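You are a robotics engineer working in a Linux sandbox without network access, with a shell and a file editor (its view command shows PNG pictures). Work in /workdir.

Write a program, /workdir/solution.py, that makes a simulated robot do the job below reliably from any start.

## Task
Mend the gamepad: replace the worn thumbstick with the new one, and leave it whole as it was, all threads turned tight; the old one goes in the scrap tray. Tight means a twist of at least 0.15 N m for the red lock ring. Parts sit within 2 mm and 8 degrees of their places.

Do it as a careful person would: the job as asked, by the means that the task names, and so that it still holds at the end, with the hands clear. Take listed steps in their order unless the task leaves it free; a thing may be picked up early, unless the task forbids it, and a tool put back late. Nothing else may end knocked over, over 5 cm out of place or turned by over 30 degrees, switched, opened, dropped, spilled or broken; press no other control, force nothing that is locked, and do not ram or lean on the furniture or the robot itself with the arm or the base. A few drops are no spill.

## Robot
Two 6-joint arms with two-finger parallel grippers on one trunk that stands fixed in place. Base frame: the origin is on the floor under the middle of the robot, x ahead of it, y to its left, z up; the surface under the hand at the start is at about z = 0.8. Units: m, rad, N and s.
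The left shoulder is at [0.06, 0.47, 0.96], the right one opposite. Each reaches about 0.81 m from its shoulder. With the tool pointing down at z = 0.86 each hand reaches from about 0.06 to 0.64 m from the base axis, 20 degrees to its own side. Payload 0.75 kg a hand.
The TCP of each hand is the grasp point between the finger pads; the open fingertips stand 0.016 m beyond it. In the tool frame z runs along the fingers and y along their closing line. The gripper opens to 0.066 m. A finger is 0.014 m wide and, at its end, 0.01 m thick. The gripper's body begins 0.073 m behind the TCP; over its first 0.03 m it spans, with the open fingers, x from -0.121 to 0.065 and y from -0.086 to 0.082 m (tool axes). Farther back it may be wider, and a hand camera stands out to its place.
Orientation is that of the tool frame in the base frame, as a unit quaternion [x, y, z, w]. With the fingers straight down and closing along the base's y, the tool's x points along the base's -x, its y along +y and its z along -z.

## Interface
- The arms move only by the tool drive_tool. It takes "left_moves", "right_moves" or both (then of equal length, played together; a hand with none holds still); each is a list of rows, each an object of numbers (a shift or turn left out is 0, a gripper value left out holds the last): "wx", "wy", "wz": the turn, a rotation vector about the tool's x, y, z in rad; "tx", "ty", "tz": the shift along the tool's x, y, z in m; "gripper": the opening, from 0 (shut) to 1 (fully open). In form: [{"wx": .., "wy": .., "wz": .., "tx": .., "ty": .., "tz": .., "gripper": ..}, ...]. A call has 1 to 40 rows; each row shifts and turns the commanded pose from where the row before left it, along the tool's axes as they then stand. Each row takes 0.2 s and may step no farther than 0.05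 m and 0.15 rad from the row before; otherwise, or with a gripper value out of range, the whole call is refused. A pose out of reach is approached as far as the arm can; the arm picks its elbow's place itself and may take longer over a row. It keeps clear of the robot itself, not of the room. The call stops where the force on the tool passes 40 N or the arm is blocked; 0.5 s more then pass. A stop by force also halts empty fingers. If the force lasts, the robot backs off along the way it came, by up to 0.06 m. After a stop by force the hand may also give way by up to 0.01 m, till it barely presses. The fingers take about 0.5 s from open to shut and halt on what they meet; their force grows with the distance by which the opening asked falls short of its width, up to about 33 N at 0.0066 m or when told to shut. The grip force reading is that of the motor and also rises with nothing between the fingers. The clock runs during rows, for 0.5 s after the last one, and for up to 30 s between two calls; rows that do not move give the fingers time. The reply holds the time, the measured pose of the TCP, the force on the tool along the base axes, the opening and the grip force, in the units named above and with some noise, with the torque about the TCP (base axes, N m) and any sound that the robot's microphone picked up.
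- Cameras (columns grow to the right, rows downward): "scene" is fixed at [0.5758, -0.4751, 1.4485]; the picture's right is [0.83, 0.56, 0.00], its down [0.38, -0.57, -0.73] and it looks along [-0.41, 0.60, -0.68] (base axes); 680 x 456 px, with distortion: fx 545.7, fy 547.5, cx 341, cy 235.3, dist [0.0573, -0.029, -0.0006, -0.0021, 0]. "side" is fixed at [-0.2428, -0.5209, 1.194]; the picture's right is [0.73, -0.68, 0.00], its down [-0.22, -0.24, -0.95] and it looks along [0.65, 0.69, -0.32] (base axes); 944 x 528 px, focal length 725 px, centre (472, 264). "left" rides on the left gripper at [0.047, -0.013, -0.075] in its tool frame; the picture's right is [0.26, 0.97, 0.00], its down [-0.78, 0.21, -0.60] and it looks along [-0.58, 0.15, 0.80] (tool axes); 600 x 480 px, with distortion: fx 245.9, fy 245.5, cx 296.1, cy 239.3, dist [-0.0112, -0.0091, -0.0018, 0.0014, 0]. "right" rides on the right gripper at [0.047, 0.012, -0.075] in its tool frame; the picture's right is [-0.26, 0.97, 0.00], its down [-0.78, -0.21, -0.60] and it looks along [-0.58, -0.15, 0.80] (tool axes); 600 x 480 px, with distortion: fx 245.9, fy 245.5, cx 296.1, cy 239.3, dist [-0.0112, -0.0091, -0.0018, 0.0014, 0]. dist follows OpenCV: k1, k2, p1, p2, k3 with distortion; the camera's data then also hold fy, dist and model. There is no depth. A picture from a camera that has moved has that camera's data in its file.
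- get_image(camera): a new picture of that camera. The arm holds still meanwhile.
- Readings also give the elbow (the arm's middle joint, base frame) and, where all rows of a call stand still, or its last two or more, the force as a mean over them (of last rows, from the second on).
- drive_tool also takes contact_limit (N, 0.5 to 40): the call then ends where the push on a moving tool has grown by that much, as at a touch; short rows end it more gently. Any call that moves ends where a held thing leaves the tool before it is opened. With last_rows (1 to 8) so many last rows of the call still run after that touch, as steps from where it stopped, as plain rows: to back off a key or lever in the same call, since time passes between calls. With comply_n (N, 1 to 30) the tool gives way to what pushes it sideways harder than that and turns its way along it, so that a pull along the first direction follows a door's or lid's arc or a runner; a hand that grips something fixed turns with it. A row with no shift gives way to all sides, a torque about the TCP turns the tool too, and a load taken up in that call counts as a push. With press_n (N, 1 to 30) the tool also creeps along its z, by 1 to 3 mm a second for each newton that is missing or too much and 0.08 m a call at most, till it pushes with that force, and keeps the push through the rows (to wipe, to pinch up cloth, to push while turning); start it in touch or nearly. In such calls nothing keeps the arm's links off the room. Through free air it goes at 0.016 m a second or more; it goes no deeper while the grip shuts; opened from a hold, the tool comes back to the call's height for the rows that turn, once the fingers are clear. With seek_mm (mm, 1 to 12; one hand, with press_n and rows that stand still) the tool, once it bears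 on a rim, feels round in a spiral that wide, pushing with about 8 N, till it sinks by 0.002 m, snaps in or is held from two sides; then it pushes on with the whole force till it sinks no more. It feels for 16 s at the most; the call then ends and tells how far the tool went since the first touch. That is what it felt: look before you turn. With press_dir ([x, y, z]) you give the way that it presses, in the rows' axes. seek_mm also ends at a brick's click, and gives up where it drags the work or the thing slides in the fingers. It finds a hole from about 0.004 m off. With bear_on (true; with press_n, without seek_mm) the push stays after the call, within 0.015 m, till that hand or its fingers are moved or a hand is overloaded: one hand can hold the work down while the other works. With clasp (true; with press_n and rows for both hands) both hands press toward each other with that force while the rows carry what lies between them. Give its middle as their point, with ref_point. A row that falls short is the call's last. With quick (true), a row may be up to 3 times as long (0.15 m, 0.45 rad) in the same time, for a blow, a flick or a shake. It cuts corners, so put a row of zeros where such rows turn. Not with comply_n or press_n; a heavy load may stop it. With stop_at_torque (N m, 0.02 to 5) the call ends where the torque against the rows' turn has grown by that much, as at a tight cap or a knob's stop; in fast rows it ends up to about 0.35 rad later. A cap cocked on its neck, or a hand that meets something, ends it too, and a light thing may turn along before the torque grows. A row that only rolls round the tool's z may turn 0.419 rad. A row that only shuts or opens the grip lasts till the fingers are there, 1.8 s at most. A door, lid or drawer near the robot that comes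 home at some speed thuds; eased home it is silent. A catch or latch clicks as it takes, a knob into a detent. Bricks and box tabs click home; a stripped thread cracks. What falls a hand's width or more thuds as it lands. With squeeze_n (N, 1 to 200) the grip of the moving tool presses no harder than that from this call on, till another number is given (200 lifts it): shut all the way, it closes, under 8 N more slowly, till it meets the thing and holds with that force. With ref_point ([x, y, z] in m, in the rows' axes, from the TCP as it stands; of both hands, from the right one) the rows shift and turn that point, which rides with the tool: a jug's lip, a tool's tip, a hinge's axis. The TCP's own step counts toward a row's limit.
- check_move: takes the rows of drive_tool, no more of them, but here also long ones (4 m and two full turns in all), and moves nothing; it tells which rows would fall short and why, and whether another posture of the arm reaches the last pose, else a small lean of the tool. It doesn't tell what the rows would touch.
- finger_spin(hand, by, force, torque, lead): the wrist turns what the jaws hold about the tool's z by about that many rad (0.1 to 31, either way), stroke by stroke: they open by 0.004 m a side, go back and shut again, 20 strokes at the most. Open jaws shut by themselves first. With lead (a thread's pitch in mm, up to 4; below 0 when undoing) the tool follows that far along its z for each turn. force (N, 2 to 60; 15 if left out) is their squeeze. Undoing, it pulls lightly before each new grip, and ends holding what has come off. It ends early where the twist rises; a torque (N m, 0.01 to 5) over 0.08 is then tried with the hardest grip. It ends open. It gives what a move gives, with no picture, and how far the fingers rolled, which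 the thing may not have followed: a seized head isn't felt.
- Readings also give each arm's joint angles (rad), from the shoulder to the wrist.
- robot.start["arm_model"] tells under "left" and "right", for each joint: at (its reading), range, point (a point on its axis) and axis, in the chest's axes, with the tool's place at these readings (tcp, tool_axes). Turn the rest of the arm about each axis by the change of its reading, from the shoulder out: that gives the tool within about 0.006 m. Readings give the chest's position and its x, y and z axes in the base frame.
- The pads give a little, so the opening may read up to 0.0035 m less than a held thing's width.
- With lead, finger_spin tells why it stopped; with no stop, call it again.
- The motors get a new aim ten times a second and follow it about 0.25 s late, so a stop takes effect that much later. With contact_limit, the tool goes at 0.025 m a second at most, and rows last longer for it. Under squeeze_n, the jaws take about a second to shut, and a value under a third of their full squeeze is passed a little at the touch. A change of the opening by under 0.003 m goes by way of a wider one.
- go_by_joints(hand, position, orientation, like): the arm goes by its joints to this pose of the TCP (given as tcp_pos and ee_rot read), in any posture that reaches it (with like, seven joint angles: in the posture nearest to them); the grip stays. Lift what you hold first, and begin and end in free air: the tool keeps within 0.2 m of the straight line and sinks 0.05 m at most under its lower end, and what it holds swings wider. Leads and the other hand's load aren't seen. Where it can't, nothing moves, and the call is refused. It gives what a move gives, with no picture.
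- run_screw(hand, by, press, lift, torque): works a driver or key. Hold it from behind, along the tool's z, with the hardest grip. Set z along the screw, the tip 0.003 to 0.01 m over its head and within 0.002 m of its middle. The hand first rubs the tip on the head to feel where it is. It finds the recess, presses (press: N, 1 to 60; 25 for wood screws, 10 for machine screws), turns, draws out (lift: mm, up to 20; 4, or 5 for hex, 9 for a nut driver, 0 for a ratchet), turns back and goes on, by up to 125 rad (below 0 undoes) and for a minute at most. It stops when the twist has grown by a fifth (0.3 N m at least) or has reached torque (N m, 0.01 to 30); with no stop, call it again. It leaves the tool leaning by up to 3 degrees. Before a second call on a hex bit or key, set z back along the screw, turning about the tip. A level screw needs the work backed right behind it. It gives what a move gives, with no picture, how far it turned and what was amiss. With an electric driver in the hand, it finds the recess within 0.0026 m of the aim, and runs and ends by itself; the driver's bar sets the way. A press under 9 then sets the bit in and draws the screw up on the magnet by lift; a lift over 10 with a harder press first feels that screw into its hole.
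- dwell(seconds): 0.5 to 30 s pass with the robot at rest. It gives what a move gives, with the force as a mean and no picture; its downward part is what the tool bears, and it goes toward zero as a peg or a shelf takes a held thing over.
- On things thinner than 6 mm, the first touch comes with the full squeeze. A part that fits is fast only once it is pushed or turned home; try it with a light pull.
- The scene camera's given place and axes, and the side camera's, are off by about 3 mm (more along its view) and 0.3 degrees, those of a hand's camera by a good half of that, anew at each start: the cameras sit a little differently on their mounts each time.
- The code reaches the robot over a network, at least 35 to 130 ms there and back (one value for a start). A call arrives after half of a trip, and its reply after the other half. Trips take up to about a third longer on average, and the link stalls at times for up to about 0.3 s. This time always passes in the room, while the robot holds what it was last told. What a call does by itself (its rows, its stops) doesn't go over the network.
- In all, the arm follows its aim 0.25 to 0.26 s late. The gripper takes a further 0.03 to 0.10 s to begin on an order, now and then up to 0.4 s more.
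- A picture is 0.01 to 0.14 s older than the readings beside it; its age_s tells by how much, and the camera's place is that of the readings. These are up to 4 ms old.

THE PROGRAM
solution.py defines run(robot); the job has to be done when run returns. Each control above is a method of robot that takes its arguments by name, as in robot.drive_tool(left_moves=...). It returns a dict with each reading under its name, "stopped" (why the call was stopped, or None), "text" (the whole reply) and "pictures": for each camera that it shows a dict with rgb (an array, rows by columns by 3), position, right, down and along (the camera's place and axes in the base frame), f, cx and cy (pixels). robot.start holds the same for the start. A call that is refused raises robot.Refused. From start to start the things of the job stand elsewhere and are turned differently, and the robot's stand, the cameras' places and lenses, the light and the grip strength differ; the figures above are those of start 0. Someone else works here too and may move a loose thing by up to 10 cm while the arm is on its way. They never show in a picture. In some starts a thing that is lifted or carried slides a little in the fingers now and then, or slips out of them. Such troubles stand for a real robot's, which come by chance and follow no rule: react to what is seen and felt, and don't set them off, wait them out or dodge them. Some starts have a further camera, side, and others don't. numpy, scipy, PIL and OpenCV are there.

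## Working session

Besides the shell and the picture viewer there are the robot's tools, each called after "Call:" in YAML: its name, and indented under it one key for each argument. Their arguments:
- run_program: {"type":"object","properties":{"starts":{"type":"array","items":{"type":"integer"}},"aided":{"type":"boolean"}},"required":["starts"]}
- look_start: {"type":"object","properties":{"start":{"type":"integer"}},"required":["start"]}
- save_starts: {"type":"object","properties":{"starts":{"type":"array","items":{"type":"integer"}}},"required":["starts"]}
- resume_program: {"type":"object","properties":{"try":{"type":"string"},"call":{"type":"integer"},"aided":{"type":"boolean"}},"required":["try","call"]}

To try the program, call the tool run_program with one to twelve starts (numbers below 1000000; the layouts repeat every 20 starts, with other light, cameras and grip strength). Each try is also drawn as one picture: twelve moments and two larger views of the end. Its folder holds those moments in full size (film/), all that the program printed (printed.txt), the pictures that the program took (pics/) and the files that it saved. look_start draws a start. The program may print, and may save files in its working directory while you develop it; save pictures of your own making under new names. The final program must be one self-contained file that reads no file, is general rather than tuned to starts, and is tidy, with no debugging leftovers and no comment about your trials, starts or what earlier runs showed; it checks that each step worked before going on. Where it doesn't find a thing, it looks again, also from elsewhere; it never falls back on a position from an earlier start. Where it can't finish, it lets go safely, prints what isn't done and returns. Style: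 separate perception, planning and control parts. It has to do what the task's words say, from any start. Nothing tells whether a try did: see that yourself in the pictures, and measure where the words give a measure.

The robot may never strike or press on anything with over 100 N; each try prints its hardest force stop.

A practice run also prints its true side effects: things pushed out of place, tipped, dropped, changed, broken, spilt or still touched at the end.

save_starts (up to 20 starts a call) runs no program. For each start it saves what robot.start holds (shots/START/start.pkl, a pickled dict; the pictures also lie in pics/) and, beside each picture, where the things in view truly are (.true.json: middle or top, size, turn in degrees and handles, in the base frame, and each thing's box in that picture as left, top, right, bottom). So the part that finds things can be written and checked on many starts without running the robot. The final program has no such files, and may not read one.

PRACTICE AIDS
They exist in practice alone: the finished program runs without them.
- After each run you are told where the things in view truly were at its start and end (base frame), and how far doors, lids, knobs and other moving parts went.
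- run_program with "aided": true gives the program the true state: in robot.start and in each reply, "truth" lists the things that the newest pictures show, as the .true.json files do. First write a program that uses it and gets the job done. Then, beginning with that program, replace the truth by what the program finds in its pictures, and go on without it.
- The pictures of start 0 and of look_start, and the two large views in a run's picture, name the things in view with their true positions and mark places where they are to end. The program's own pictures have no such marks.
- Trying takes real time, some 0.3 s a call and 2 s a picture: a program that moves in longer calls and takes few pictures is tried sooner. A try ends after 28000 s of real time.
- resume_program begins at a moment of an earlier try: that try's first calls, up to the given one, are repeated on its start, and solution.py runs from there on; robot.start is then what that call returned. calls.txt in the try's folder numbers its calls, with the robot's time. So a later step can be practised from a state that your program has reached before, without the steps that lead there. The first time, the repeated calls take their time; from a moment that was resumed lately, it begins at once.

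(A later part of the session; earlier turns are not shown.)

```bash
cd /workdir && cat src/e_control.py
```

```text
# ======================================================================================
# Control
# ======================================================================================

JOINT_STIFFNESS = 1e3 * np.array([43, 265, 227, 10.4, 37, 10.4])    # N mm / rad
LEADS = 1e-3 * np.array([[-2.5, -21, -6, -2, -6, -4], [3.5, 6, 11, 3, 2, 1]])   # of the aim over a joint moving either way
FINE_JOINTS = np.array([1, 1, 0.04, 0.3, 1, 0])      # their shares in small moves; the elbow is too jerky
ROLL = np.eye(6)[5]
SQUEEZE = 30.0
BLADES = {side: finger_solids(side) for side in (1, -1)}
OTHER_HAND = shut_hand_solids()


def as_rows(poses):
    """Rows for drive_tool that lead through the poses, each short enough to be accepted."""
    rows = []
    for here, there in zip(poses, poses[1:]):
        step = untwist(inv(here) @ there)
        count = int(max(norm(step[:3]) / 48, norm(step[3:]) / 0.147)) + 1
        for k in range(count):
            part = untwist(inv(twist(step * k / count)) @ twist(step * (k + 1) / count))
            rows.append(dict(zip(("tx", "ty", "tz", "wx", "wy", "wz"), map(float, part * np.repeat([1e-3, 1], 3)))))
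    return rows


def camera_pose(picture):
    return from_axes(picture["position"], [picture["right"], picture["down"], picture["along"]])


class Arm:
    """Moves one arm in the world frame, making up for its soft and sticky joints."""

    def __init__(self, rig, side):
        start = rig.robot.start
        self.rig, self.side, self.linkage = rig, side, Linkage(start, side)
        self.outward = 1 if side == "left" else -1          # the arm's own side, along y
        self.read(start)
        self.command, self.leads = self.q, LEADS.copy()
        self.thing, self.held = None, np.eye(4)             # what the hand carries, and its pose in the hand
        self.gains = 1.0                                    # its camera's white balance
        self.mount = self.fit_mount(start["pictures"][side])

    # ---- readings and pictures

    def read(self, reply):
        pose = frame(1e3 * np.array(reply[self.side + "_tcp_pos"]), Rotation.from_quat(reply[self.side + "_ee_rot"]).as_matrix())
        self.q = self.linkage.read_joints(pose, np.array(reply[self.side + "_joint angles"])[JOINTS])
        self.opening = 1e3 * reply[self.side + "_opening"]
        self.torque = -pose[:3, Z] @ reply[self.side + "_torque"]     # of the wrist's motor, in N m

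    @property
    def pose(self):
        return self.linkage.pose(self.q)

    @property
    def wrist(self):
        return self.linkage.sense * self.q[5]

    def wrist_at(self, pose):
        return self.linkage.sense * self.linkage.solve(pose)[..., 5]

    @property
    def slipped(self):
        """Whether the fingers have shut past the thing that they should hold."""
        return self.thing is not None and self.opening < self.thing.width - 6

    def fingers(self):
        return [(solids, frame((0, side * self.opening / 2, 0))) for side, solids in BLADES.items()]

    def fit_mount(self, picture):
        """The camera's true place on the hand, found from the outlines of the fingers."""
        given = inv(self.linkage.read_pose(self.q)) @ camera_pose(picture)
        blades = [solid.shifted(pose[:3, 3]) for solids, pose in self.fingers() for solid in solids]
        found = fit([View(picture, given)], blades, np.eye(4), (2, 2, 2, 0.003, 0.003, 0.003), pivot=given, reach=12)
        return inv(found.pose) @ given

    def photograph(self):
        picture = self.rig.robot.get_image(camera=self.side)["pictures"][self.side]
        view = View(picture, self.pose @ self.mount, self.gains)
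        other = self.rig.other(self)
        view.add_fingers([(solids, inv(self.mount) @ pose) for solids, pose in self.fingers()]
                         + [(OTHER_HAND, inv(view.pose) @ other.pose)] * (other.opening < 5))
        trace("view", view, self)
        return view

    # ---- motion

    def play(self, rows, **options):
        try:
            reply = self.rig.robot.drive_tool(**{self.side + "_moves": rows}, **options)
        except self.rig.robot.Refused as reason:
            raise Trouble(f"a move was refused: {reason}")
        self.rig.take_in(reply)
        if reply["stopped"]:
            self.command = self.rolled(1e3 * self.torque / JOINT_STIFFNESS[5])
            trace("move", self, 0, reply["stopped"], self.q)
            raise Stopped(reply["stopped"])

    def follow(self, path, force=None, **options):
        """Leads the joints along a path, running ahead of them by what their friction takes.

        In free air the aim comes to rest at the end. With a force (N, upward) it keeps pushing.
        """
        path = np.array(path)
        if force:
            path += np.linspace(0, 1, len(path) + 1)[1:, None] ** 2 * force * self.linkage.jacobian(path[-1])[2] / JOINT_STIFFNESS
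        middle, half = self.leads.mean(0), np.ptp(self.leads, axis=0) / 2
        commands, way = [self.command], np.zeros(6)
        for q, step in zip(path, np.diff(path, axis=0, prepend=[self.q])):
            way = np.clip(way + step / 2e-3, -1, 1)
            commands.append(q + middle + half * way)
        if force is None:
            commands += [commands[-1], path[-1] + middle]
        rows = as_rows(self.linkage.read_pose(np.array(commands)))
        for first in range(0, len(rows), 40):
            self.play(rows[first:first + 40], **options)
            trace("move", self, force, "", path[-1])
        self.command = commands[-1]
        if force is None:
            self.leads += 0.4 * np.clip(path[-1] - self.q, -4e-3, 4e-3) * np.array([way < -0.6, way > 0.6])
            self.leads = np.clip(np.sort(self.leads, 0), LEADS - 0.015, LEADS + 0.015)

    def line(self, pose, force=None, pace=12.0):
        """Moves straight to a pose, by pace mm a row."""
        here = self.pose
        step = untwist(inv(here) @ pose)
        count = int(max(norm(step[:3]) / pace, norm(step[3:]) / 0.12)) + 1
        path = self.linkage.solve(np.array([here @ twist(step * (k + 1) / count) for k in range(count)]))
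        self.follow(np.unwrap(np.vstack([self.q, path]), axis=0)[1:], force)

    @property
    def tip(self):
        """The point that is aimed with: the foot of what the hand carries, or else its fingertips."""
        return self.held[:3, 3] if self.thing else FINGERTIP

    def miss(self, pose):
        """The way from the tip to where a pose of the tool puts it."""
        return place(pose, self.tip) - place(self.pose, self.tip)

    def slopes(self):
        """How the tip moves with each joint."""
        links = self.linkage.true_links(self.q)
        return np.cross(self.linkage.axes(links), place(links[6], self.tip) - links[:6, :3, 3])

    @property
    def arc(self):
        """The tip's way for each millimetre of rise by the shoulder alone. One joint's way is surer than a plumb line."""
        return self.slopes()[1] / self.slopes()[1, Z]

    def aside(self, pose):
        """The miss that is left once the shoulder has made up the height."""
        return self.miss(pose) - self.arc * self.miss(pose)[Z]

    def nudge(self, shift, spin=0.0, force=None):
        """Shifts the tip by a few millimetres, at the cost of a slight tilt, and turns the wrist."""
        slopes = self.slopes()
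        shares, step = slopes * FINE_JOINTS[:, None], spin * self.linkage.sense * ROLL
        step = step + shares @ np.linalg.solve(slopes.T @ shares + 300 * np.eye(3), shift - step @ slopes)
        self.follow([self.q + step], force)

    def settle(self, pose, within=0.6, pace=12.0):
        """Moves straight to a pose in free air and corrects until the tool is there; height counts less."""
        for _ in range(7):
            miss, (*tilt, spin) = self.miss(pose), untwist(inv(self.pose) @ pose)[3:]
            if abs(miss[Z]) < within + 0.6:
                miss = self.aside(pose)
            if norm(miss) > 4.5 or norm(tilt) > 0.035 or abs(spin) > 0.1:
                self.line(pose, pace=pace)
            elif norm(miss) > within or abs(spin) > within / 30:
                self.nudge(miss, spin)
            else:
                break

    def steer(self, pose, way=-1, by_shoulder=False):
        """Feels its way down (or up, with way 1) to a pose in short steps; tells whether it got there."""
        stalls, patience = 0, 6 + abs(self.miss(pose)[Z]) / 4
        while way * self.miss(pose)[Z] > 0.8 and stalls < 4 and patience > 0:
            miss = self.miss(pose)
            step = np.clip(miss, -2.5, 2.5)
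            self.nudge(self.arc * step[Z] if by_shoulder else step, force=way * stalls)
            stalls = stalls + 1 if way * (miss[Z] - self.miss(pose)[Z]) < 0.6 else 0
            patience -= stalls > 0
        arrived = way * self.miss(pose)[Z] <= 0.8
        self.relax()
        return arrived

    def relax(self):
        """Takes the aim back to where the arm is, so that it neither pushes nor creeps."""
        self.follow([self.q], force=0)

    def press(self, pose, force):
        """Comes down on something at a pose and raises the push step by step; ends early at a sound."""
        self.settle(raised(pose, 5), 0.8)
        heard = self.rig.heard
        self.steer(raised(pose, -1))
        for push in np.r_[np.arange(4, force, 4), force, force]:
            if self.rig.heard == heard:
                self.line(raised(pose, -self.miss(pose)[Z]), force=-push)

    def rolled(self, angle):
        """The joints with the wrist turned on; a positive angle is clockwise, seen from the wrist."""
        return self.q + angle * self.linkage.sense * ROLL

    def roll(self, angle, force=None, **options):
        self.follow(self.rolled(np.linspace(0, angle, int(abs(angle) / 0.14) + 2)[1:, None]), force, **options)

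    def rolls_freely(self, angle, force):
        """Turns the wrist, but stops where the twist rises; tells whether it went all the way."""
        try:
            self.roll(angle, force, stop_at_torque=0.12)
        except Stopped as reason:
            if "torque" in str(reason):
                return False
            raise
        return True

    def wring(self, wanted):
        """Turns on in small steps until the torque is over the wanted one twice running; tells whether it came to that."""
        for aim in self.wrist + 0.018 * np.arange(1, 31):
            before = self.torque
            self.follow([self.rolled(aim - self.wrist)], force=-2)
            trace("note", "twist", self.torque, (aim - self.wrist) * JOINT_STIFFNESS[5] / 1e3)
            if min(before, self.torque) > wanted:
                return True
        return False

    def set_opening(self, width):
        if width == 0 or abs(min(width, FULL_OPENING) - self.opening) > 1.5:
            self.play([{"gripper": float(np.clip(width / FULL_OPENING, 0, 1))}, {"tz": 0.0}], squeeze_n=SQUEEZE)
            trace("move", self, 0, "", self.q)

    def grip(self, thing):
        self.set_opening(0)
        if abs(self.opening - thing.width + 1) > 4:
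            raise Trouble(f"the fingers shut to {self.opening:.0f} mm on the {thing.name}, not to {thing.width:.0f}")
        self.thing, self.held = thing, inv(self.pose) @ thing.pose

    def release(self, spare=SPARE):
        self.relax()
        if self.thing:
            self.thing.pose, self.thing = self.pose @ self.held, None
        self.set_opening(self.opening + spare)

    # ---- clearance and travel

    def gaps(self, q, opening, load=np.zeros((0, 3)), alone=False):
        """How near postures come to anything on the table or to the other arm, and to the table itself.

        The farther a point of the hand is from the fingertips, the more room it is allowed. If the
        arm is to work alone, the other one counts as parked.
        """
        hand = hand_points(opening)
        points = self.linkage.surface(q, np.vstack([load, hand]))
        allowance = np.full(points.shape[-2], 10.0)
        allowance[:len(load) + len(hand)] = np.r_[np.zeros(len(load)), np.clip((FINGERTIP[2] - hand[:, 2]) / 6, 0, 10)]
        other = self.rig.other(self)
        taken = other.linkage.surface(other.linkage.solve(other.resting) if alone else other.q, hand_points(other.opening))
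        apart = cKDTree(taken).query(points, distance_upper_bound=45)[0]
        return (np.minimum(self.rig.room.distance(points), apart - 4) - allowance).min(-1), (points[..., 2] - allowance).min(-1)

    def clearance(self, q):
        """The room left on a way with the load; the table counts as if low things stood all over it."""
        load = place(self.held, self.thing.points) if self.thing else np.zeros((0, 3))
        gap, height = self.gaps(q, self.opening, load)
        return min(gap.min(), height.min() - 30)

    def effort(self, poses, least_bend=LEAST_BEND):
        """Costs of poses for their lean and the arm's posture; infinite where they can't be reached from above."""
        costs, upright = np.full(poses.shape[:-2], np.inf), lean_of(poses) < 80 * DEG
        poses = poses[upright]
        strain = np.maximum(self.linkage.strain(poses, least_bend), self.linkage.strain(raised(poses, 45)))
        costs[upright] = strain + 0.6 * lean_of(poses) ** 2
        return costs

    def detour(self, poses, start):
        """Costs of poses for how far the joints have to turn from another."""
        return 0.05 * abs(self.linkage.solve(poses) - self.linkage.solve(start)).max(-1)

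    def tightness(self, poses, opening, least, alone):
        """Costs of poses for a lack of room; infinite where there is less than the least."""
        gap, height = self.gaps(self.linkage.solve(poses), opening, alone=alone)
        return np.where((gap > least) & (height > 0), np.maximum(0, least + 10 - gap) / 8, np.inf)

    def cheapest(self, poses, costs, start, opening, least, least_bend=LEAST_BEND, alone=False):
        """The cost and the number of the best pose that is within reach and clear."""
        costs = costs + self.effort(poses, least_bend)
        order, best = np.argsort(costs), (np.inf, None)
        for chunk in np.array_split(order, len(order) // 60 + 1):
            if costs[chunk[0]] >= best[0]:
                break
            totals = costs[chunk] + self.detour(poses[chunk], start) + self.tightness(poses[chunk], opening, least, alone)
            best = min(best, (totals.min(), chunk[totals.argmin()]), key=lambda item: item[0])
        return best

    def choose(self, poses, costs, opening, least=0.0):
        number = self.cheapest(poses, costs, self.pose, opening, least)[1]
        if number is None:
            raise Awkward(f"the {self.side} arm has no clear way to the place")
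        return number

    def above(self, pose, least=30):
        """The lowest pose straight over a given one from which the arm can travel."""
        for height in np.arange(least, least + 61, 6.0):
            if self.clearance(self.linkage.solve(raised(pose, height))) > 14:
                break
        return raised(pose, height)

    def rise(self):
        self.line(self.above(self.pose, 0))

    def travel(self, pose):
        """Goes to a pose through free air by the joints, in an arc as high as it needs to be."""
        goal, routes = self.linkage.solve(pose), []
        count = int(max(abs(goal - self.q).max() / 0.125, norm(pose[:3, 3] - self.pose[:3, 3]) / (20 if self.thing else 35))) + 2
        share = np.linspace(0, 1, count + 1)[1:, None]
        wanted = min(20, self.clearance(self.q), self.clearance(goal)) - 3
        for arc in (0, 0.03, 0.06, 0.1, 0.2, 0.35, 0.5):
            even = share if arc == 0 else (1 - np.cos(np.pi * share)) / 2
            path = self.q + even * (goal - self.q) - arc * np.sin(np.pi * share) * np.eye(6)[1]
            routes.append((self.clearance(path), path))
            if routes[-1][0] >= wanted:
                break
        self.follow(max(routes, key=lambda route: route[0])[1])

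    @property
    def resting(self):
        return self.linkage.base @ frame(self.linkage.root[:3, 3] * (1, 0.85, 1) + (180, 0, 90)) @ DOWN

    def park(self):
        if norm(self.miss(self.resting)) > 60:
            self.travel(self.resting)


class Rig:
    """Both arms, the room they work in, and what the microphone has picked up."""

    def __init__(self, robot):
        self.robot, self.room, self.heard = robot, Room(), ""
        self.left, self.right = self.arms = Arm(self, "left"), Arm(self, "right")

    def other(self, arm):
        return self.right if arm is self.left else self.left

    def holder(self, thing):
        return next((arm for arm in self.arms if arm.thing is thing), None)

    def take_in(self, reply):
        for arm in self.arms:
            arm.read(reply)
        self.heard += str(reply.get("heard") or "")

    @property
    def latched(self):
        """Whether the last sound of a catch was that of it snapping home."""
        return self.heard.rfind("snap") > self.heard.rfind("pop")
```

```bash
cd /workdir && cat src/f_bench.py src/h_job.py
```

```text
# ======================================================================================
# Keeping track of the table
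# ======================================================================================

TABLE_HEIGHT = 800.0
# From where each hand surveys the table: a point, the camera's bearing and elevation, the distance.
STATIONS = {
    "left": [((0, 80, 0), 90, 70, 230), ((0, 40, 0), 180, 70, 270), ((30, 40, 0), 0, 75, 270), ((10, -30, 0), -90, 70, 190)],
    "right": [((0, -40, 0), -120, 60, 190), ((0, -150, 0), 180, 70, 270), ((0, -170, 0), -90, 75, 240), ((0, -130, 0), 0, 75, 270)]}


class Bench:
    """What is known of the things on the table, and the looking that keeps it true."""

    def __init__(self, rig):
        self.rig = rig
        self.cover, self.ring, self.worn, self.new = make_parts()
        self.pad, self.tray, self.block, self.card = make_furniture(self.cover)
        self.fixture = fixture_solids(), np.eye(4)
        self.mounted, self.loose = [self.worn, self.ring, self.cover], [self.card, self.tray, self.block, self.new]

    def bodies(self, without=None):
        known = [self.pad] + [thing for thing in self.loose if not thing.lost]
        return [self.fixture] + [thing.body for thing in known if thing is not without]

    def furnish(self, without=None):
        """Brings the room up to date. The gamepad goes in a little low, since fingers work right over it."""
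        bodies = [thing.body for thing in self.loose if not (thing.lost or thing is without or self.rig.holder(thing))]
        self.rig.room.furnish([self.fixture, (self.pad.solids, raised(self.pad.pose, -4)), *bodies])

    def mount(self, part):
        """From now on a part counts as a piece of the gamepad."""
        self.loose.remove(part)
        self.mounted.append(part)
        self.assemble()

    def unmount(self, part):
        if part in self.mounted:
            self.mounted.remove(part)
            self.loose.append(part)
            part.pose, part.lost = self.pad.pose @ part.seat, False
            self.assemble()

    def assemble(self):
        self.pad.solids = shell_solids() + inner_solids() + [solid for part in self.mounted for solid in part.seated_solids()]

    def offset(self, part):
        """A part's distance from the axis of its seat, its height over the seat and its tilt."""
        local = inv(self.pad.pose @ part.seat) @ part.pose
        shift = place(local, part.middle) - part.middle
        return norm(shift[:2]), shift[2], slant(local)

    def is_at_seat(self, part):
        aside, height, tilt = self.offset(part)
        return aside < 5 and height < 10 and tilt < 15 * DEG

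    def rests_at_seat(self, part):
        return part.seat is not None and not part.lost and not self.rig.holder(part) and self.is_at_seat(part)

    # ---- the first look round

    def first_pictures(self):
        """The pictures of the start and, if those won't do, new ones with the arms out of the way."""
        pictures = self.rig.robot.start["pictures"]
        names = [name for name in ("scene", "side", "left", "right") if name in pictures]
        yield from (pictures[name] for name in names)
        for arm in self.rig.arms:
            arm.park()
        yield from (self.rig.robot.get_image(camera=name)["pictures"][name] for name in names)

    def locate_pad(self):
        """Finds the gamepad and lays the world frame under it; returns the view that showed it."""
        pad = self.pad
        for picture in self.first_pictures():
            view = View(picture, camera_pose(picture))
            pose = next(search([view], pad, np.array([400, 60, TABLE_HEIGHT]), pad.cue.stances, pad.cue.span))[1]
            found = fit([view], pad.solids, pose, (10, 10, 3, 0.01, 0.01, 0.2))
            if found.quality > 0.5:
                base = inv(frame(found.pose[:3, 3]) @ turn(Z, heading(found.pose)))
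                for arm in self.rig.arms:
                    arm.linkage.base = base
                view.pose, pad.lost = base @ view.pose, False
                return view
        raise Trouble("the gamepad was not found")

    def calibrate(self, arm):
        """Looks at the gamepad from the arm's stations to learn where the arm truly is; returns the views."""
        pad, shots, sightings = self.pad, [], []
        for station in STATIONS[arm.side]:
            view, pose = self.look(arm, *station), np.eye(4)
            if len(sightings) < 2:
                pose = next(search([view], pad, np.zeros(3), turn(Z, np.array([-0.12, 0, 0.12])), (48, 48, 0)))[1]
            found = settle_fit([view], pad.solids, pose, (15, 15, 15, 0.1, 0.1, 0.1), reach=10)
            shots.append((view, arm.q))
            if found.quality > CLEAR_FIT:
                sightings.append((arm.q, inv(found.pose) @ arm.pose))
                arm.linkage.calibrate(sightings)
                trace("note", arm.side, "pad", found.quality, untwist(found.pose) * np.repeat([1, 1e3], 3))
        if len(sightings) < 2:
            raise Trouble(f"the {arm.side} hand did not see the gamepad")
        for view, q in shots:
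            view.pose = arm.linkage.pose(q) @ arm.mount
            view.balance()
        arm.gains = np.median([view.gains * np.ones(3) for view, q in shots], 0)
        return [view for view, q in shots]

    def discover_all(self, views):
        """Looks for each loose thing in the views; one that another hid gets a second chance."""
        for thing in 2 * self.loose:
            if thing.lost:
                self.discover(views, thing, np.zeros(3), 330)
        return not any(thing.lost for thing in self.loose)

    def look_round(self):
        first = self.locate_pad()
        first.balance()
        views = [first] + self.calibrate(self.rig.right) + self.calibrate(self.rig.left)
        self.assemble()
        if not self.discover_all(views):
            views += self.tour()
            self.discover_all(views)
        for thing in (self.tray, self.new):
            if thing.lost:
                raise Trouble(f"the {thing.name} was not found")
        room = self.rig.room
        room.chart(bare_table(views, room.floor), self.bodies(), room.TALL if self.card.lost else room.SHORT)
        self.furnish()

    # ---- keeping track

    def approach(self, arm, point, bearing, elevation, distance):
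        """Brings a hand's camera to where it sees a point from about the given direction."""
        self.rig.other(arm).park()
        if not arm.thing:
            arm.set_opening(FULL_OPENING)
        extra = np.repeat([0, 30, 60, 100], len(tool_poses(point)))
        poses = np.tile(tool_poses(point), (4, 1, 1)) @ frame(-(distance + extra)[:, None] * UP)
        toward = place(poses, arm.mount[:3, 3]) - point
        wish = place(turn(Z, bearing * DEG) @ turn(Y, -elevation * DEG), (1, 0, 0))
        off = np.arccos(np.clip(toward @ wish / norm(toward, axis=1), -1, 1))
        arm.travel(poses[arm.choose(poses, 2 * off + extra / 60, arm.opening, 10)])

    def look(self, arm, *station):
        self.approach(arm, *station)
        return arm.photograph()

    def tour(self):
        """Views of the whole table from other places than the first ones."""
        return [self.look(arm, point, bearing + 45, elevation, distance - 40)
                for arm in self.rig.arms for point, bearing, elevation, distance in STATIONS[arm.side]]

    def nearest(self, point):
        """The arm whose shoulder is nearest to a point."""
        return min(self.rig.arms, key=lambda arm: norm(place(arm.linkage.base, arm.linkage.root[:3, 3]) - point))

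    def discover(self, views, thing, centre, reach, guesses=()):
        pose = find(views, thing, centre, reach, self.bodies(thing), guesses)
        if pose is not None:
            reversed_ = thing is self.cover and pose[:3, X] @ thing.pose[:3, X] < 0
            thing.pose, thing.lost = pose @ turn(Z, np.pi * reversed_), False
        return pose is not None

    def seek(self, thing):
        """Looks for a lost thing about its last place, then all over the table."""
        centre = thing.pose[:3, 3] * (1, 1, 0)
        over_seat = thing.seat is not None and self.offset(thing)[0] < 15
        guesses = [thing.pose] + ([raised(self.pad.pose @ thing.seat, 2)] if over_seat else [])
        views = [self.look(self.nearest(centre), centre, bearing, 65, 140) for bearing in (90, 180, -90)]
        if not (self.discover(views, thing, centre, 140, guesses) or self.discover(views + self.tour(), thing, np.zeros(3), 330)):
            raise Trouble(f"the {thing.name} was not found")
        self.furnish()

    def sight(self, arm, *things):
        """Takes a picture and finds in it anew what the hand holds and the given things."""
        if arm.slipped:
            raise Trouble(f"the {arm.thing.name} has slipped out of the fingers")
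        view = arm.photograph()
        if arm.thing:
            arm.thing.pose = arm.pose @ arm.held
            pose = refit(view, arm.thing, (3, 1, 3, 0.03, 0.12, 0.06), arm.pose @ frame(FINGERTIP), self.bodies(arm.thing))
            if pose is not None:
                arm.thing.pose, arm.held = pose, inv(arm.pose) @ pose
        for thing in things:
            spread = (3, 3, 2, 0.02, 0.02, 0.06) if thing in (self.pad, self.tray) else (3, 3, 2, 0.04, 0.04, 0.15)
            pose = refit(view, thing, spread, frame(place(thing.pose, thing.middle)), self.bodies(thing))
            if pose is None:
                thing.lost = True
                raise Trouble(f"the {thing.name} is not seen where it was")
            riders = [part for part in self.loose if thing is self.pad and self.rests_at_seat(part)]
            for part in riders:
                part.pose = pose @ inv(thing.pose) @ part.pose
            thing.pose = pose
        return view

    def tray_is_filled(self):
        """Looks into the scrap tray, if need be from a second side."""
        centre = self.tray.pose[:3, 3]
        arm = self.nearest(centre)
        for bearing in (180, 90):
            self.approach(arm, centre, bearing, 80, 130)
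            area = dull_area(self.sight(arm, self.tray), self.tray)
            trace("note", "tray area", area)
            if area > 120:
                return True
        return False
# ======================================================================================
# The job
# ======================================================================================

STICK_DESCENT = Descent((12.4,), 0.5, 3.5, 9.0)           # the board enters the well
RING_DESCENT = Descent((18.4, 4.5), 0.6, 1.0, 4.0)        # the ring passes the stick's cap, then the well's wall
COVER_DESCENT = Descent((16.0, 8.5), 0.7, 0.0, 5.0)       # the cover passes the stick's cap, then the ring
INTO_TRAY = Descent((9.0,), 2.5, -3.0, 8.0)
TRIES = 7


class Job:
    """The steps of the repair card. Each goes on from whatever state an earlier try of it has left."""

    def __init__(self, robot):
        self.rig = Rig(robot)
        self.bench = bench = Bench(self.rig)
        self.hands = Skills(bench)
        self.pad, self.cover, self.ring, self.worn, self.new = bench.pad, bench.cover, bench.ring, bench.worn, bench.new

    def lay_aside(self, part):
        if self.rig.holder(part) or part.pose[Z, 3] > 8 or slant(part.pose) > 8 * DEG:
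            self.hands.set_aside(part)

    def remove_cover(self):
        self.bench.unmount(self.cover)
        if self.bench.rests_at_seat(self.cover):
            self.hands.pull_off(self.cover, HANDLES, *self.hands.table_places(self.cover), 20)
        self.lay_aside(self.cover)

    def remove_ring(self):
        self.bench.unmount(self.ring)
        if self.bench.rests_at_seat(self.ring):
            self.hands.unscrew()
        self.lay_aside(self.ring)

    def scrap_worn_stick(self):
        worn, tray = self.worn, self.bench.tray
        places, costs = tray_places(worn)
        self.bench.unmount(worn)
        if self.bench.rests_at_seat(worn):
            self.hands.pull_off(worn, WAIST + HANDLES[:1], tray.pose @ places, costs, 22)
        if not worn.lost:
            try:
                arm = self.hands.fetch(worn, tray.pose @ places, costs)
                self.hands.put(arm, tray, places, costs, INTO_TRAY)
            except Awkward:
                self.hands.set_aside(worn)
                raise
            self.hands.let_go(arm, 45)
            worn.lost = True
        if not self.bench.tray_is_filled():
            self.bench.seek(worn)
            raise Trouble("the worn thumbstick is not in the tray")
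        self.bench.loose.remove(worn)

    def plug_in_new_stick(self):
        """Which way the plug lies can't be seen from above: a stick that won't go in is given a quarter turn."""
        if not self.bench.rests_at_seat(self.new):
            self.hands.set_in(self.new, lambda held: circle(4), STICK_DESCENT)
        for number in range(4):
            if number:
                self.hands.quarter_turn(self.new)
            if self.hands.push_home(self.new, STICK_HEIGHT * UP, 16) < 2.5:
                return self.bench.mount(self.new)
        self.hands.set_aside(self.new)
        raise Trouble("the new thumbstick does not go into its socket")

    def screw_ring_tight(self):
        if not self.bench.rests_at_seat(self.ring):
            self.hands.wound = 0.0
            self.hands.set_in(self.ring, lambda held: np.array([np.pi, -np.pi]) / 2 - heading(inv(held)), RING_DESCENT)
        if not self.hands.screw_on():
            self.hands.unscrew()
            raise Trouble("the lock ring did not run down its thread")
        self.bench.mount(self.ring)

    def press_cover_on(self):
        if not self.bench.rests_at_seat(self.cover):
            self.rig.heard = ""
            self.hands.set_in(self.cover, lambda held: np.zeros(1), COVER_DESCENT)
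        for force in (16, 24):
            seated = self.hands.push_home(self.cover, np.array([0, 2, COVER_HEIGHT]), force) < 1.5
            if seated and self.rig.latched:
                return self.bench.mount(self.cover)
        if not seated:
            self.hands.set_aside(self.cover)
        raise Trouble("the cover did not click home")

    # ---- the whole

    def free_hands(self):
        """After trouble: opens the hands, unless they carry something through the air, and lifts them."""
        for arm in self.rig.arms:
            arm.relax()
            thing = arm.thing
            if thing:
                thing.pose, thing.lost = arm.pose @ arm.held, arm.slipped
            if not thing or thing.lost or self.bench.is_at_seat(thing):
                arm.release(RING_SPARE)
            arm.rise()

    def find_lost(self):
        for thing in (self.pad, self.bench.tray, self.cover, self.ring, self.new):
            if thing.lost and thing not in self.bench.mounted:
                self.bench.seek(thing)

    def attempt(self, step):
        """Tries a step until it has worked; tells whether it has."""
        for number in range(TRIES):
            try:
                if number:
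                    self.free_hands()
                if step != self.bench.look_round:
                    self.find_lost()
                step()
                return True
            except Trouble as trouble:
                print(f"{title(step)}: {trouble}")
                trace("note", "TROUBLE", trouble)
        return False

    def leave(self):
        """Lays down whatever the hands still carry and takes them out of the way."""
        for arm in self.rig.arms:
            with suppress(Trouble):
                if arm.thing:
                    self.hands.set_aside(arm.thing)
            with suppress(Trouble):
                if arm.thing:
                    arm.steer(raised(arm.pose, -200))
                    arm.release()
                arm.rise()
                arm.park()

    def run(self):
        steps = [self.bench.look_round, self.remove_cover, self.remove_ring, self.scrap_worn_stick,
                 self.plug_in_new_stick, self.screw_ring_tight, self.press_cover_on]
        while steps:
            trace("stage", steps[0].__name__)
            if not self.attempt(steps[0]):
                with suppress(Trouble):
                    self.free_hands()
                break
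            steps.pop(0)
        trace("stage", "end")
        self.leave()
        print("Not done: " + ", ".join(map(title, steps)) + "." if steps else "The gamepad is mended.")


def title(step):
    return step.__name__.replace("_", " ")


def run(robot):
    job = Job(robot)
    trace("job", job)
    job.run()
```

```bash
cd /workdir && cat src/g_skills.py
```

```text
# ======================================================================================
# Skills: what the hands can do, guided by their cameras
# ======================================================================================

# How a thing is brought down: the heights over its place at which it enters something narrow, how
# closely it is lined up there, the height it is steered to, and the one under which it has arrived.
Descent = namedtuple("Descent", "gates within aim arrived")
ONTO_TABLE = Descent((7.0,), 2.0, -7.0, 7.0)
HOVER = 2.7
DITHER = np.vstack([np.zeros((2, 3)), place(turn(Z, 2 * circle(5)), (0.9, 0, 0))])
CAP_GRIPS, BODY_GRIPS = stick_grips(True), stick_grips(False)
COVER_GRIPS, RING_GRIPS = upright_grips([np.pi / 2, -np.pi / 2], 4.5), upright_grips(circle(12), 3.0)
STROKE = 96 * DEG         # as far as the fingers can go round the ring without meeting the trackball's retainer
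RING_SPARE = 8.0
THREAD_TURNS = 2.1
TIGHT = 0.25              # N m, with a margin over what is asked


class Skills:
    def __init__(self, bench):
        self.bench, self.rig, self.pad, self.ring = bench, bench.rig, bench.pad, bench.ring
        self.wound, self.resisting = THREAD_TURNS, False      # the ring's turns on its thread, and whether it ran up

    @property
    def worker(self):
        """The arm that does what needs an upright hand over the thumbstick's well."""
        return self.bench.nearest(place(self.pad.pose, (*WELL, 0)))

    def grips(self, thing):
        for_stick = CAP_GRIPS if self.bench.rests_at_seat(thing) else BODY_GRIPS
        return {self.bench.cover: COVER_GRIPS, self.ring: RING_GRIPS}.get(thing, for_stick)

    # ---- picking up

    def plan(self, thing, places, costs, surcharges, least_bend=LEAST_BEND):
        """The arm and the number of the grip that best suit both where a thing is and the places it may go to.

        surcharges holds for each arm a further cost of its grips.
        """
        grips, opening, offers = self.grips(thing), thing.width + SPARE, []
        self.bench.furnish(thing)
        for arm, surcharge in surcharges.items():
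            takes = thing.pose @ grips.poses
            own = grips.costs + surcharge + arm.effort(takes) + arm.tightness(takes, opening, -2, alone=True)
            for number in np.argsort(own)[:min(10, np.isfinite(own).sum())]:
                puts = raised(places, 3) @ grips.poses[number]
                cost, best = arm.cheapest(puts, costs + own[number], takes[number], opening, -2, least_bend, alone=True)
                offers.append((cost + arm.detour(takes[number], arm.pose), arm, number, best))
        self.bench.furnish()
        cost, arm, number, best = min(offers, key=lambda offer: offer[0], default=(np.inf, None, None, None))
        if np.isinf(cost):
            raise Awkward(f"no hand can take the {thing.name} to its place")
        trace("note", "plan", thing.name, arm.side, cost, takes[number], places[best] @ grips.poses[number])
        return arm, number

    def take_hold(self, arm, thing, pose, spare=SPARE):
        """Brings the open fingers down to a pose about a thing, looking twice on the way, and shuts them."""
        watched, grip = self.pad if self.bench.rests_at_seat(thing) else thing, inv(thing.pose) @ pose
        arm.set_opening(FULL_OPENING if watched is thing else thing.width + spare)
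        arm.travel(arm.above(pose, 35))
        self.bench.sight(arm, watched)
        arm.settle(raised(thing.pose @ grip, 22), 1.5)
        self.bench.sight(arm, watched)
        pose = thing.pose @ grip
        arm.set_opening(thing.width + spare)
        arm.settle(raised(pose, 12), 1.0)
        if not arm.steer(pose) and arm.miss(pose)[Z] < -2:
            raise Trouble(f"something is in the way of the fingers at the {thing.name}")
        self.close_on(arm, thing, pose)

    @staticmethod
    def close_on(arm, thing, pose):
        """Shuts the fingers at a pose; the thing gives way along their closing line."""
        arm.settle(pose, 0.8, 2)
        arm.grip(thing)
        arm.held[Y, 3] -= place(arm.held, thing.middle)[Y]
        trace("truth", thing.name)

    def fetch(self, thing, places, costs, least_bend=LEAST_BEND):
        """The arm that holds a thing, after picking it up if need be."""
        arm = self.rig.holder(thing)
        if arm is None:
            arm, number = self.plan(thing, places, costs, dict.fromkeys(self.rig.arms, 0.0), least_bend)
            self.rig.other(arm).park()
            self.take_hold(arm, thing, thing.pose @ self.grips(thing).poses[number])
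            self.bench.furnish()
            arm.line(raised(arm.pose, 20), pace=3)
            arm.rise()
        return arm

    def draw_out(self, arm, clear):
        """Lifts the held part off its seat, and on until it is so high; tells whether it left the gamepad behind."""
        part, start, pad_at_rest = arm.thing, arm.pose, self.pad.pose

        def measure():
            self.bench.sight(arm, self.pad)
            trace("note", "drawn", self.bench.offset(part)[1], "pad lifted", (self.pad.pose - pad_at_rest)[Z, 3])
            return self.bench.offset(part)[1], (self.pad.pose - pad_at_rest)[Z, 3] > 2.5

        def over_seat(level):
            return frame(place(self.pad.pose @ part.seat, level * UP), part.pose[:3, :3]) @ inv(arm.held)

        part.pose = arm.pose @ arm.held
        loosened = raised(start, np.clip(7.5 - self.bench.offset(part)[1], 2, 7))
        for pull in (1, 10):
            arm.line(loosened, force=pull, pace=2)
            height, pad_lifted = measure()
            if height > 5.5 or pad_lifted:
                break
        for _ in range(4):
            if 5 < height < clear - 2 and not pad_lifted:
                arm.settle(over_seat(height), 0.6, 2)
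                arm.steer(over_seat(clear), way=1)
                height, pad_lifted = measure()
        if height < clear - 2 or pad_lifted:
            arm.line(start, force=0, pace=2)
            self.pad.pose = pad_at_rest
            return False
        self.bench.furnish()
        return True

    def help_for(self, puller, part, stances):
        """For each grip on a part, the costs of the stances in which the other hand could hold the gamepad down."""
        helper, takes, poses = self.rig.other(puller), part.pose @ self.grips(part).poses, self.pad.pose @ stances
        costs = helper.effort(poses) / 2
        within = np.isfinite(costs)
        table = np.full((len(takes), len(poses)), np.inf)
        if within.any():
            costs[within] += helper.tightness(poses[within], 0, -4, alone=True)
            for row, take in zip(table, takes):
                if np.isfinite(puller.effort(take)):
                    row[within] = costs[within] + crowding(take, part.width + SPARE, poses[within])
        return table

    def hold_down(self, arm, stance):
        """Leans on the gamepad's shell with the shut fingers."""
        trace("note", "hold", arm.side, stance)
        arm.set_opening(FULL_OPENING)
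        arm.travel(arm.above(self.pad.pose @ stance))
        self.bench.sight(arm, self.pad)
        arm.set_opening(0)
        arm.press(self.pad.pose @ stance, 12)

    def pull_off(self, part, hold_points, places, costs, clear):
        """One hand holds the gamepad down while the other pulls a part out of it."""
        self.bench.furnish()
        stances = holding_stances(hold_points)
        helps = {arm: self.help_for(arm, part, stances) for arm in self.rig.arms}
        puller, number = self.plan(part, places, costs, {arm: table.min(1) for arm, table in helps.items()})
        helper = self.rig.other(puller)
        puller.park()
        self.hold_down(helper, stances[helps[puller][number].argmin()])
        try:
            self.take_hold(puller, part, part.pose @ self.grips(part).poses[number])
            if not self.draw_out(puller, clear):
                puller.release()
                raise Trouble(f"the {part.name} did not come free")
        finally:
            helper.line(raised(backed(helper.pose, 12), 8), pace=4)
            helper.line(raised(backed(helper.pose, 50), 10))
            helper.park()
        puller.rise()

    # ---- putting down

    def line_up(self, arm, goal, gate, within, watched):
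        """Hovers over a gate, looking and correcting until the held thing would pass it."""
        for _ in range(5):
            arm.settle(frame(HOVER * arm.arc) @ goal(gate), within, pace=6)
            self.bench.sight(arm, *watched)
            trace("note", "aside", arm.aside(goal(gate)), arm.miss(goal(gate))[Z])
            if norm(arm.aside(goal(gate))) < 1.2 * within:
                break
        trace("truth", arm.thing.name)

    def put(self, arm, base, places, costs, descent):
        """Brings the held thing down at the best of some places, given on a base or else on the table."""
        watched, shift, height = [base] if base else [], np.zeros(3), np.inf

        def goal(level):
            return frame(shift + level * UP) @ (base.pose if base else np.eye(4)) @ places @ inv(arm.held)

        self.bench.sight(arm)
        self.bench.furnish()
        places = places[arm.choose(goal(descent.arrived), costs, arm.opening + SPARE, -2)]
        arm.travel(arm.above(goal(0), descent.gates[0] + 13))
        self.bench.sight(arm, *watched)
        for shift in DITHER:
            for gate, below in zip(descent.gates, [gate + HOVER for gate in descent.gates[1:]] + [descent.aim]):
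                if gate < height + 3:
                    self.line_up(arm, goal, gate, descent.within, watched)
                    if not arm.steer(frame(-2 * arm.arc) @ goal(gate), by_shoulder=True):
                        break
                if not arm.steer(goal(below)):
                    break
            self.bench.sight(arm, *watched)
            height = -arm.miss(goal(0))[Z]
            trace("note", "put", arm.thing.name, "height", height, arm.miss(goal(0)))
            trace("truth", arm.thing.name)
            if height < descent.arrived:
                return
        raise Awkward(f"the {arm.thing.name} stuck {height:.0f} mm over its place")

    @staticmethod
    def let_go(arm, lift=22):
        arm.release()
        arm.line(raised(arm.pose, lift), pace=6)

    def table_places(self, thing):
        """Free places on the table, with costs that tell how well the thing could get from there to its seat."""
        self.bench.furnish(thing)
        places, costs = self.rig.room.free_places(thing)
        seats, onward = raised(self.pad.pose @ thing.seat, 7) @ turn(Z, circle(4)), np.full(len(places), 12.0)
        for arm, grip in product(self.rig.arms, self.grips(thing).poses):
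            at_seat = arm.effort(seats @ grip, FIRM_BEND).min()
            open_ = onward > at_seat + 0.2
            onward[open_] = np.minimum(onward[open_], at_seat + arm.effort(places[open_] @ grip))
        toppling = (slant(places) < 0.1) * (len(thing.rests) > 1)
        return places, costs + onward / 2 + toppling

    def set_aside(self, thing):
        """Lays a thing on a free part of the table."""
        places, costs = self.table_places(thing)
        arm = self.fetch(thing, places, costs)
        self.put(arm, None, places, costs, ONTO_TABLE)
        self.let_go(arm)
        self.bench.sight(arm, thing)
        self.bench.furnish()
        trace("truth", thing.name)
        arm.rise()

    def set_in(self, part, spins, descent):
        """Brings a part down on its seat, turned by one of spins(held), and lets go of it there."""
        try:
            arm = self.fetch(part, raised(self.pad.pose @ part.seat @ turn(Z, spins(np.eye(4))), descent.arrived - 3), 0.0, FIRM_BEND)
            self.put(arm, self.pad, part.seat @ turn(Z, spins(arm.held)), 0.0, descent)
        except Awkward:
            for arm in self.rig.arms:
                arm.rise()
            self.set_aside(part)
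            raise
        self.let_go(arm, 28)
        self.inspect(arm, part)
        arm.rise()
        if not self.bench.rests_at_seat(part):
            raise Trouble(f"the {part.name} did not stay on its seat")

    def inspect(self, arm, part):
        self.bench.sight(arm, self.pad, part)
        trace("note", "offset", *self.bench.offset(part))
        trace("truth", part.name)

    def push_home(self, part, point, force):
        """Presses on a point of a part with the shut fingers; returns the part's height over its seat."""
        arm = self.worker
        self.rig.other(arm).park()
        stances = turn(Z, heading(self.pad.pose) + np.array([1, -1]) * np.pi / 2) @ DOWN @ frame(-FINGERTIP)
        stance = stances[arm.choose(frame(place(part.pose, point) + 25 * UP) @ stances, 0.0, 0)]
        arm.set_opening(FULL_OPENING)
        arm.travel(arm.above(frame(place(part.pose, point)) @ stance, 20))
        self.inspect(arm, part)
        arm.set_opening(0)
        arm.press(frame(place(part.pose, point)) @ stance, force)
        part.pose = raised(part.pose, place(arm.pose, FINGERTIP)[Z] - place(part.pose, point)[Z])
        trace("note", "pressed", *self.bench.offset(part))
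        arm.line(raised(arm.pose, 20))
        arm.set_opening(FULL_OPENING)
        self.inspect(arm, part)
        arm.rise()
        return self.bench.offset(part)[1]

    # ---- turning

    def turning_grip(self, part, spins, tip_height, angle):
        """Of some upright grips over a part's seat, the one from which the wrist has most room to turn by an angle."""
        poses = self.pad.pose @ part.seat @ upright_grips(spins, tip_height).poses
        return poses[abs(self.worker.wrist_at(poses) + angle / 2).argmin()]

    def quarter_turn(self, stick):
        """Turns a stick that stands in the well by its cap, till its next side faces the way that this one should."""
        arm = self.worker
        angle = np.pi / 2 + wrapped(heading(inv(self.pad.pose) @ stick.pose), np.pi / 2)
        self.rig.other(arm).park()
        self.take_hold(arm, stick, self.turning_grip(stick, circle(4), self.bench.offset(stick)[1] + 30, angle))
        arm.roll(angle)
        self.let_go(arm, 25)
        self.inspect(arm, stick)
        arm.rise()

    def grip_ring(self, angle):
        """Takes hold of the seated ring where a stroke by an angle begins."""
        def start():
            return self.turning_grip(self.ring, np.array([np.pi, -np.pi]) / 2 + angle / 2, 3.5, angle)

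        arm = self.worker
        if norm((start() - arm.pose)[:3, 3]) > 8:
            self.rig.other(arm).park()
            self.take_hold(arm, self.ring, start(), RING_SPARE)
        else:
            arm.roll(arm.wrist_at(start()) - arm.wrist)
            self.inspect(arm, self.ring)
            self.close_on(arm, self.ring, start())
        return arm

    def unscrew(self):
        """Undoes the ring until it must be free, then tries after each stroke whether it lifts off."""
        self.wound, self.resisting = np.clip(self.wound, 0, THREAD_TURNS), False
        while self.wound > -1.5:
            arm = self.grip_ring(-STROKE)
            self.wound -= STROKE / TURN
            free = self.wound < -0.35
            arm.roll(-STROKE, force=2.0 * free)
            if free and self.draw_out(arm, 23):
                return arm.rise()
            arm.release(RING_SPARE)
        raise Trouble("the lock ring does not come off")

    def screw_on(self):
        """Turns the ring clockwise until it resists, then tries its twist with a fresh grip.

        Tells whether it is tight and home: a ring that resists before it has had its turns is cocked.
        """
        arm, tight = self.worker, False
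        while not tight and self.wound < THREAD_TURNS + 2.2:
            start = self.grip_ring(STROKE).wrist
            if self.resisting:
                tight = self.resisting = arm.wring(TIGHT)
            else:
                self.resisting = not arm.rolls_freely(STROKE, -3.0)
            self.wound += (arm.wrist - start) / TURN
            trace("note", "wound", self.wound)
            trace("truth", self.ring.name)
            arm.release(RING_SPARE)
        arm.line(raised(arm.pose, 20), pace=6)
        self.inspect(arm, self.ring)
        arm.rise()
        return tight and self.wound > THREAD_TURNS - 0.3 and self.bench.offset(self.ring)[1] < 1.5
```

```bash
cd /workdir && cat dev/build.py dev/hooks.py dev/tr.sh; grep -h twist runs/036_start10[148]/trace.txt runs/036_start11[126]/trace.txt | head -70
```

```text
import glob,re,sys,os
def source():
    return '\n\n'.join(open(f).read().strip()+'\n' for f in sorted(glob.glob('/workdir/src/[a-h]_*.py')))
def final():
    return ''.join(l for l in source().splitlines(True) if not re.match(r'\s*trace\(',l))
if __name__=='__main__':
    mode=sys.argv[1] if len(sys.argv)>1 else 'dev'
    open('/workdir/dev/prog.py','w').write(source()+'\n\ndef trace(*a,**k): pass\n')
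    if mode=='final': open('/workdir/solution.py','w').write(final())
    if mode=='dev': open('/workdir/solution.py','w').write(source()+'\n\n'+open('/workdir/dev/hooks.py').read().replace('#OPTIONS',' ; '.join(sys.argv[2:])))
    if mode=='exp': open('/workdir/solution.py','w').write(source()+'\n\n'+open(sys.argv[2]).read()+'\n\n'+open('/workdir/dev/hooks.py').read().replace('#OPTIONS',' ; '.join(sys.argv[3:])))
# ---- development hooks (not part of the final program)
import pickle as _pk, time as _tm, traceback as _tb, os as _os, glob as _gl
REPLAY=None; UPTO=0; OFFLINE=False; STOP=None
#OPTIONS
np.set_printoptions(precision=1, suppress=True, linewidth=200)
_run=run
def _pack(r):
    r=dict(r)
    if r.get('pictures'): r['pictures']={k:dict(p,rgb=cv2.imencode('.png',p['rgb'])[1]) for k,p in r['pictures'].items()}
    return r
def _unpack(r):
    r=dict(r)
    if r.get('pictures'): r['pictures']={k:dict(p,rgb=cv2.imdecode(p['rgb'],1)) for k,p in r['pictures'].items()}
    return r
class EndOfLog(BaseException): pass
class Logged:
    def __init__(s,robot,old=None,upto=0):
        s.robot=robot; s.old=old; s.upto=upto; s.n=0; s.truth={}; s.warned=False
        s.Refused=robot.Refused if robot else type('Refused',(Exception,),{})
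        s.start=_unpack(old[0][2]) if old else robot.start
        s.log=[('start',{},_pack(s.start))]; s.note(s.start)
    def note(s,r):
        for t in r.get('truth') or []: s.truth[t['name']]=t
        if 'left_tcp_pos' in r: s.last=r
    def __getattr__(s,name):
        def call(**kw):
            s.n+=1
            if s.old and s.n<=s.upto:
                if s.n>=len(s.old): raise EndOfLog()
                nm,okw,r=s.old[s.n]
                if nm!=name or (okw!=kw and not s.warned and not _same(okw,kw)):
                    s.warned=True; _say('REPLAY DIFFERS at',s.n,nm,name)
                    if nm!=name: raise EndOfLog()
                r=_unpack(r)
            elif s.robot is None: raise EndOfLog()
            else: r=getattr(s.robot,name)(**kw)
            s.log.append((name,kw,_pack(r))); s.note(r)
            if r.get('heard'): _say('HEARD',r['heard'])
            return r
        return call
def _same(a,b):
    if isinstance(a,dict): return a.keys()==b.keys() and all(_same(a[k],b[k]) for k in a)
    if isinstance(a,list): return len(a)==len(b) and all(_same(x,y) for x,y in zip(a,b))
    return abs(a-b)<2e-5 if isinstance(a,float) else a==b
_L=None; _J=None; _OUT=None; _VIEWS=[]; _HOOK=None
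def _fmt(x):
    if isinstance(x,(float,np.floating)): return f'{x:.2f}'
    if isinstance(x,np.ndarray) and x.shape==(4,4): return f'{x[:3,3]} h{heading(x)/DEG:.1f} s{slant(x)/DEG:.1f}'
    return str(x)
def _say(*a):
    print(_L.n,*map(_fmt,a),file=_OUT,flush=True)
def trace(kind,*a):
    global _J
    if _HOOK: _HOOK(kind,*a)
    if kind=='job': _J=a[0]
    elif kind=='view': a[0].n=_L.n; a[0].side=a[1].side; a[0].opening=a[1].opening; _VIEWS.append(a[0]) if OFFLINE else None; _say(' pic',a[1].side)
    elif kind=='move':
        arm,force,stopped,goal=a; P=arm.pose; G=arm.linkage.pose(goal); r=_L.last
        _say('  ',arm.side[0],P[:3,3],f'h{wrapped(heading(P)-np.pi)/DEG:.0f} l{lean_of(P)/DEG:.0f}','err',P[:3,3]-G[:3,3],'' if force is None else f'push{force:.0f}','F',np.array(r[arm.side+'_ft_force']),f'op{arm.opening:.1f}',stopped or '')
    elif kind=='truth':
        t=_L.truth.get({'cover':'black oval cover','lock ring':'red lock ring','gamepad':'white gamepad'}.get(a[0],a[0])); c=_L.start.get('truth') and [x for x in _L.start['truth'] if x['name']=='black oval cover']
        if t and c: _say('TRUTH',a[0],(np.array(t['centre'])-np.r_[c[0]['centre'][:2],.8])*1e3,t['yaw']+90,t['tilt'])
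    elif kind=='stage':
        _say('=====',*a)
        if STOP and a[0]==STOP: raise EndOfLog()
    else: _say(*a)
def run(robot):
    global _L,_OUT
    old=_pk.load(open(_gl.glob(f'/workdir/runs/{REPLAY}*/log.pkl')[0] if not REPLAY.endswith('.pkl') else REPLAY,'rb')) if REPLAY else None
    _L=Logged(robot,old,UPTO); _OUT=None if OFFLINE else open('trace.txt','w'); t0=_tm.time(); c0=_tm.process_time()
    try: _run(_L)
    except EndOfLog: pass
    except Exception:
        _tb.print_exc(); _tb.print_exc(file=_OUT) if _OUT else None
    if not OFFLINE:
        _pk.dump(_L.log,open('log.pkl','wb')); print('calls',_L.n,'pics',sum(l[0]=='get_image' for l in _L.log),'real',round(_tm.time()-t0),'cpu',round(_tm.process_time()-c0),'sim',_L.last['t'])
#!/bin/bash
# tr.sh run stage [m]  : key lines (or with moves) of a stage
f=$(ls -d /workdir/runs/$1*|head -1)/trace.txt
if [ "$3" = m ]; then awk -v s="$2" '/=====/{f=($3==s)} f' $f | grep -v ' pic ' | cut -c1-${4:-135}
else awk -v s="$2" '/=====/{if($3==s)f=1} f' $f | grep -E '=====|TRUTH|HEARD|drawn|offset|put |plan|TROUBLE|twist|pressed|find|Error|aside|wound|tray area' | cut -c1-130; fi
495 twist 0.12 0.15
496 twist 0.19 0.19
497 twist 0.19 0.28
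498 twist 0.17 0.23
499 twist 0.20 0.32
500 twist 0.26 0.33
501 twist 0.21 0.26
502 twist 0.24 0.29
503 twist 0.20 0.34
504 twist 0.29 0.34
505 twist 0.31 0.36
612 twist 0.16 0.19
613 twist 0.24 0.28
614 twist 0.21 0.32
615 twist 0.25 0.32
616 twist 0.26 0.32
617 twist 0.27 0.28
523 twist 0.01 0.14
524 twist 0.21 0.32
525 twist 0.28 0.40
526 twist 0.31 0.41
500 twist 0.18 0.16
501 twist 0.18 0.27
502 twist 0.27 0.30
503 twist 0.24 0.31
504 twist 0.23 0.37
505 twist 0.31 0.35
506 twist 0.30 0.37
545 twist 0.16 0.12
546 twist 0.22 0.29
547 twist 0.16 0.15
548 twist 0.20 0.31
549 twist 0.27 0.36
550 twist 0.33 0.37
758 twist 0.17 0.19
759 twist 0.26 0.31
760 twist 0.25 0.31
```

```bash
cd /workdir && nproc && time python dev/fake.py 2 16 19 3 2>&1 | tail -60
```

```text
2
layout 2 cpu 35
  plan cover left 2.7 lean 0/0 to [120.  30.  20.]
  hold right lean 55 z [  0.  82. -57.] x [ 50. -50. -71.] at [-29. -72.  46.]
  plan worn thumbstick right 2.5 lean 30/30 to [ -31. -249.   49.]
  hold left lean 40 z [ -0. -64. -77.] x [ 50. -66.  56.] at [-29.  74.  44.]
   r gap -3 h 44 bad False in draw_out/line
  plan new thumbstick right 3.3 lean 35/55 to [-0. 15. 55.]
   r gap -5 h 28 bad False in steer/line
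   r gap -5 h 28 bad False in release/relax
  plan lock ring left 0.1 lean 0/0 to [ 0. 26. 51.]
  plan cover left 0.1 lean 0/0 to [ 0.  0. 54.]
layout 16 cpu 29
  plan cover left 2.6 lean 0/0 to [  0. 150.  20.]
  hold right lean 55 z [  0.  82. -57.] x [ 50. -50. -71.] at [-29. -72.  46.]
  plan worn thumbstick left 4.4 lean 30/30 to [ -31. -249.   49.]
  hold right lean 48 z [ 37.  64. -67.] x [ 92. -14.  37.] at [-27.  -9.  43.]
   l gap -3 h 44 bad False in draw_out/line
  plan new thumbstick left 2.5 lean 15/15 to [105. -54.  25.]
  AWK plug_in_new_stick no hand can take the new thumbstick to its place
  plan new thumbstick left 2.3 lean 15/15 to [105. -54.  25.]
  FAIL plug_in_new_stick: no hand can take the new thumbstick to its place set_in/fetch/plan
layout 19 cpu 33
  plan cover left 3.3 lean 0/0 to [  0. 150.  20.]
  hold right lean 55 z [  0.  82. -57.] x [ 50. -50. -71.] at [-29. -72.  46.]
   r gap -5 h 17 bad False in steer/line
   r gap -5 h 17 bad False in press/line
  plan worn thumbstick right 2.3 lean 30/30 to [ -31. -249.   49.]
  hold left lean 48 z [  0. -74. -67.] x [-100.   -0.   -0.] at [-24.  73.  43.]
   r gap -3 h 44 bad False in draw_out/line
  plan new thumbstick right 1.6 lean 26/30 to [-0. 15. 54.]
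  plan lock ring left 0.0 lean 0/0 to [ 0. 26. 51.]
  plan cover left 0.1 lean 0/0 to [ 0.  0. 54.]
layout 3 cpu 20
  plan cover left 4.5 lean 0/0 to [-15. 150.  20.]
  hold right lean 55 z [ 71.  41. -57.] x [-50. -29. -82.] at [-37. -67.  45.]
  plan worn thumbstick left 4.9 lean 30/30 to [ -31. -247.   49.]
  hold right lean 48 z [ 37.  64. -67.] x [ 87. -50.   0.] at [-27.  -8.  43.]
   l gap -3 h 44 bad False in draw_out/line
  plan new thumbstick left 0.1 lean 0/0 to [-0. 22. 55.]
  plan lock ring left 0.1 lean 0/0 to [ 0. 26. 51.]
  plan cover left 0.1 lean 0/0 to [ 0.  0. 54.]
real	1m45.417s
user	1m37.680s
sys	0m20.676s
```

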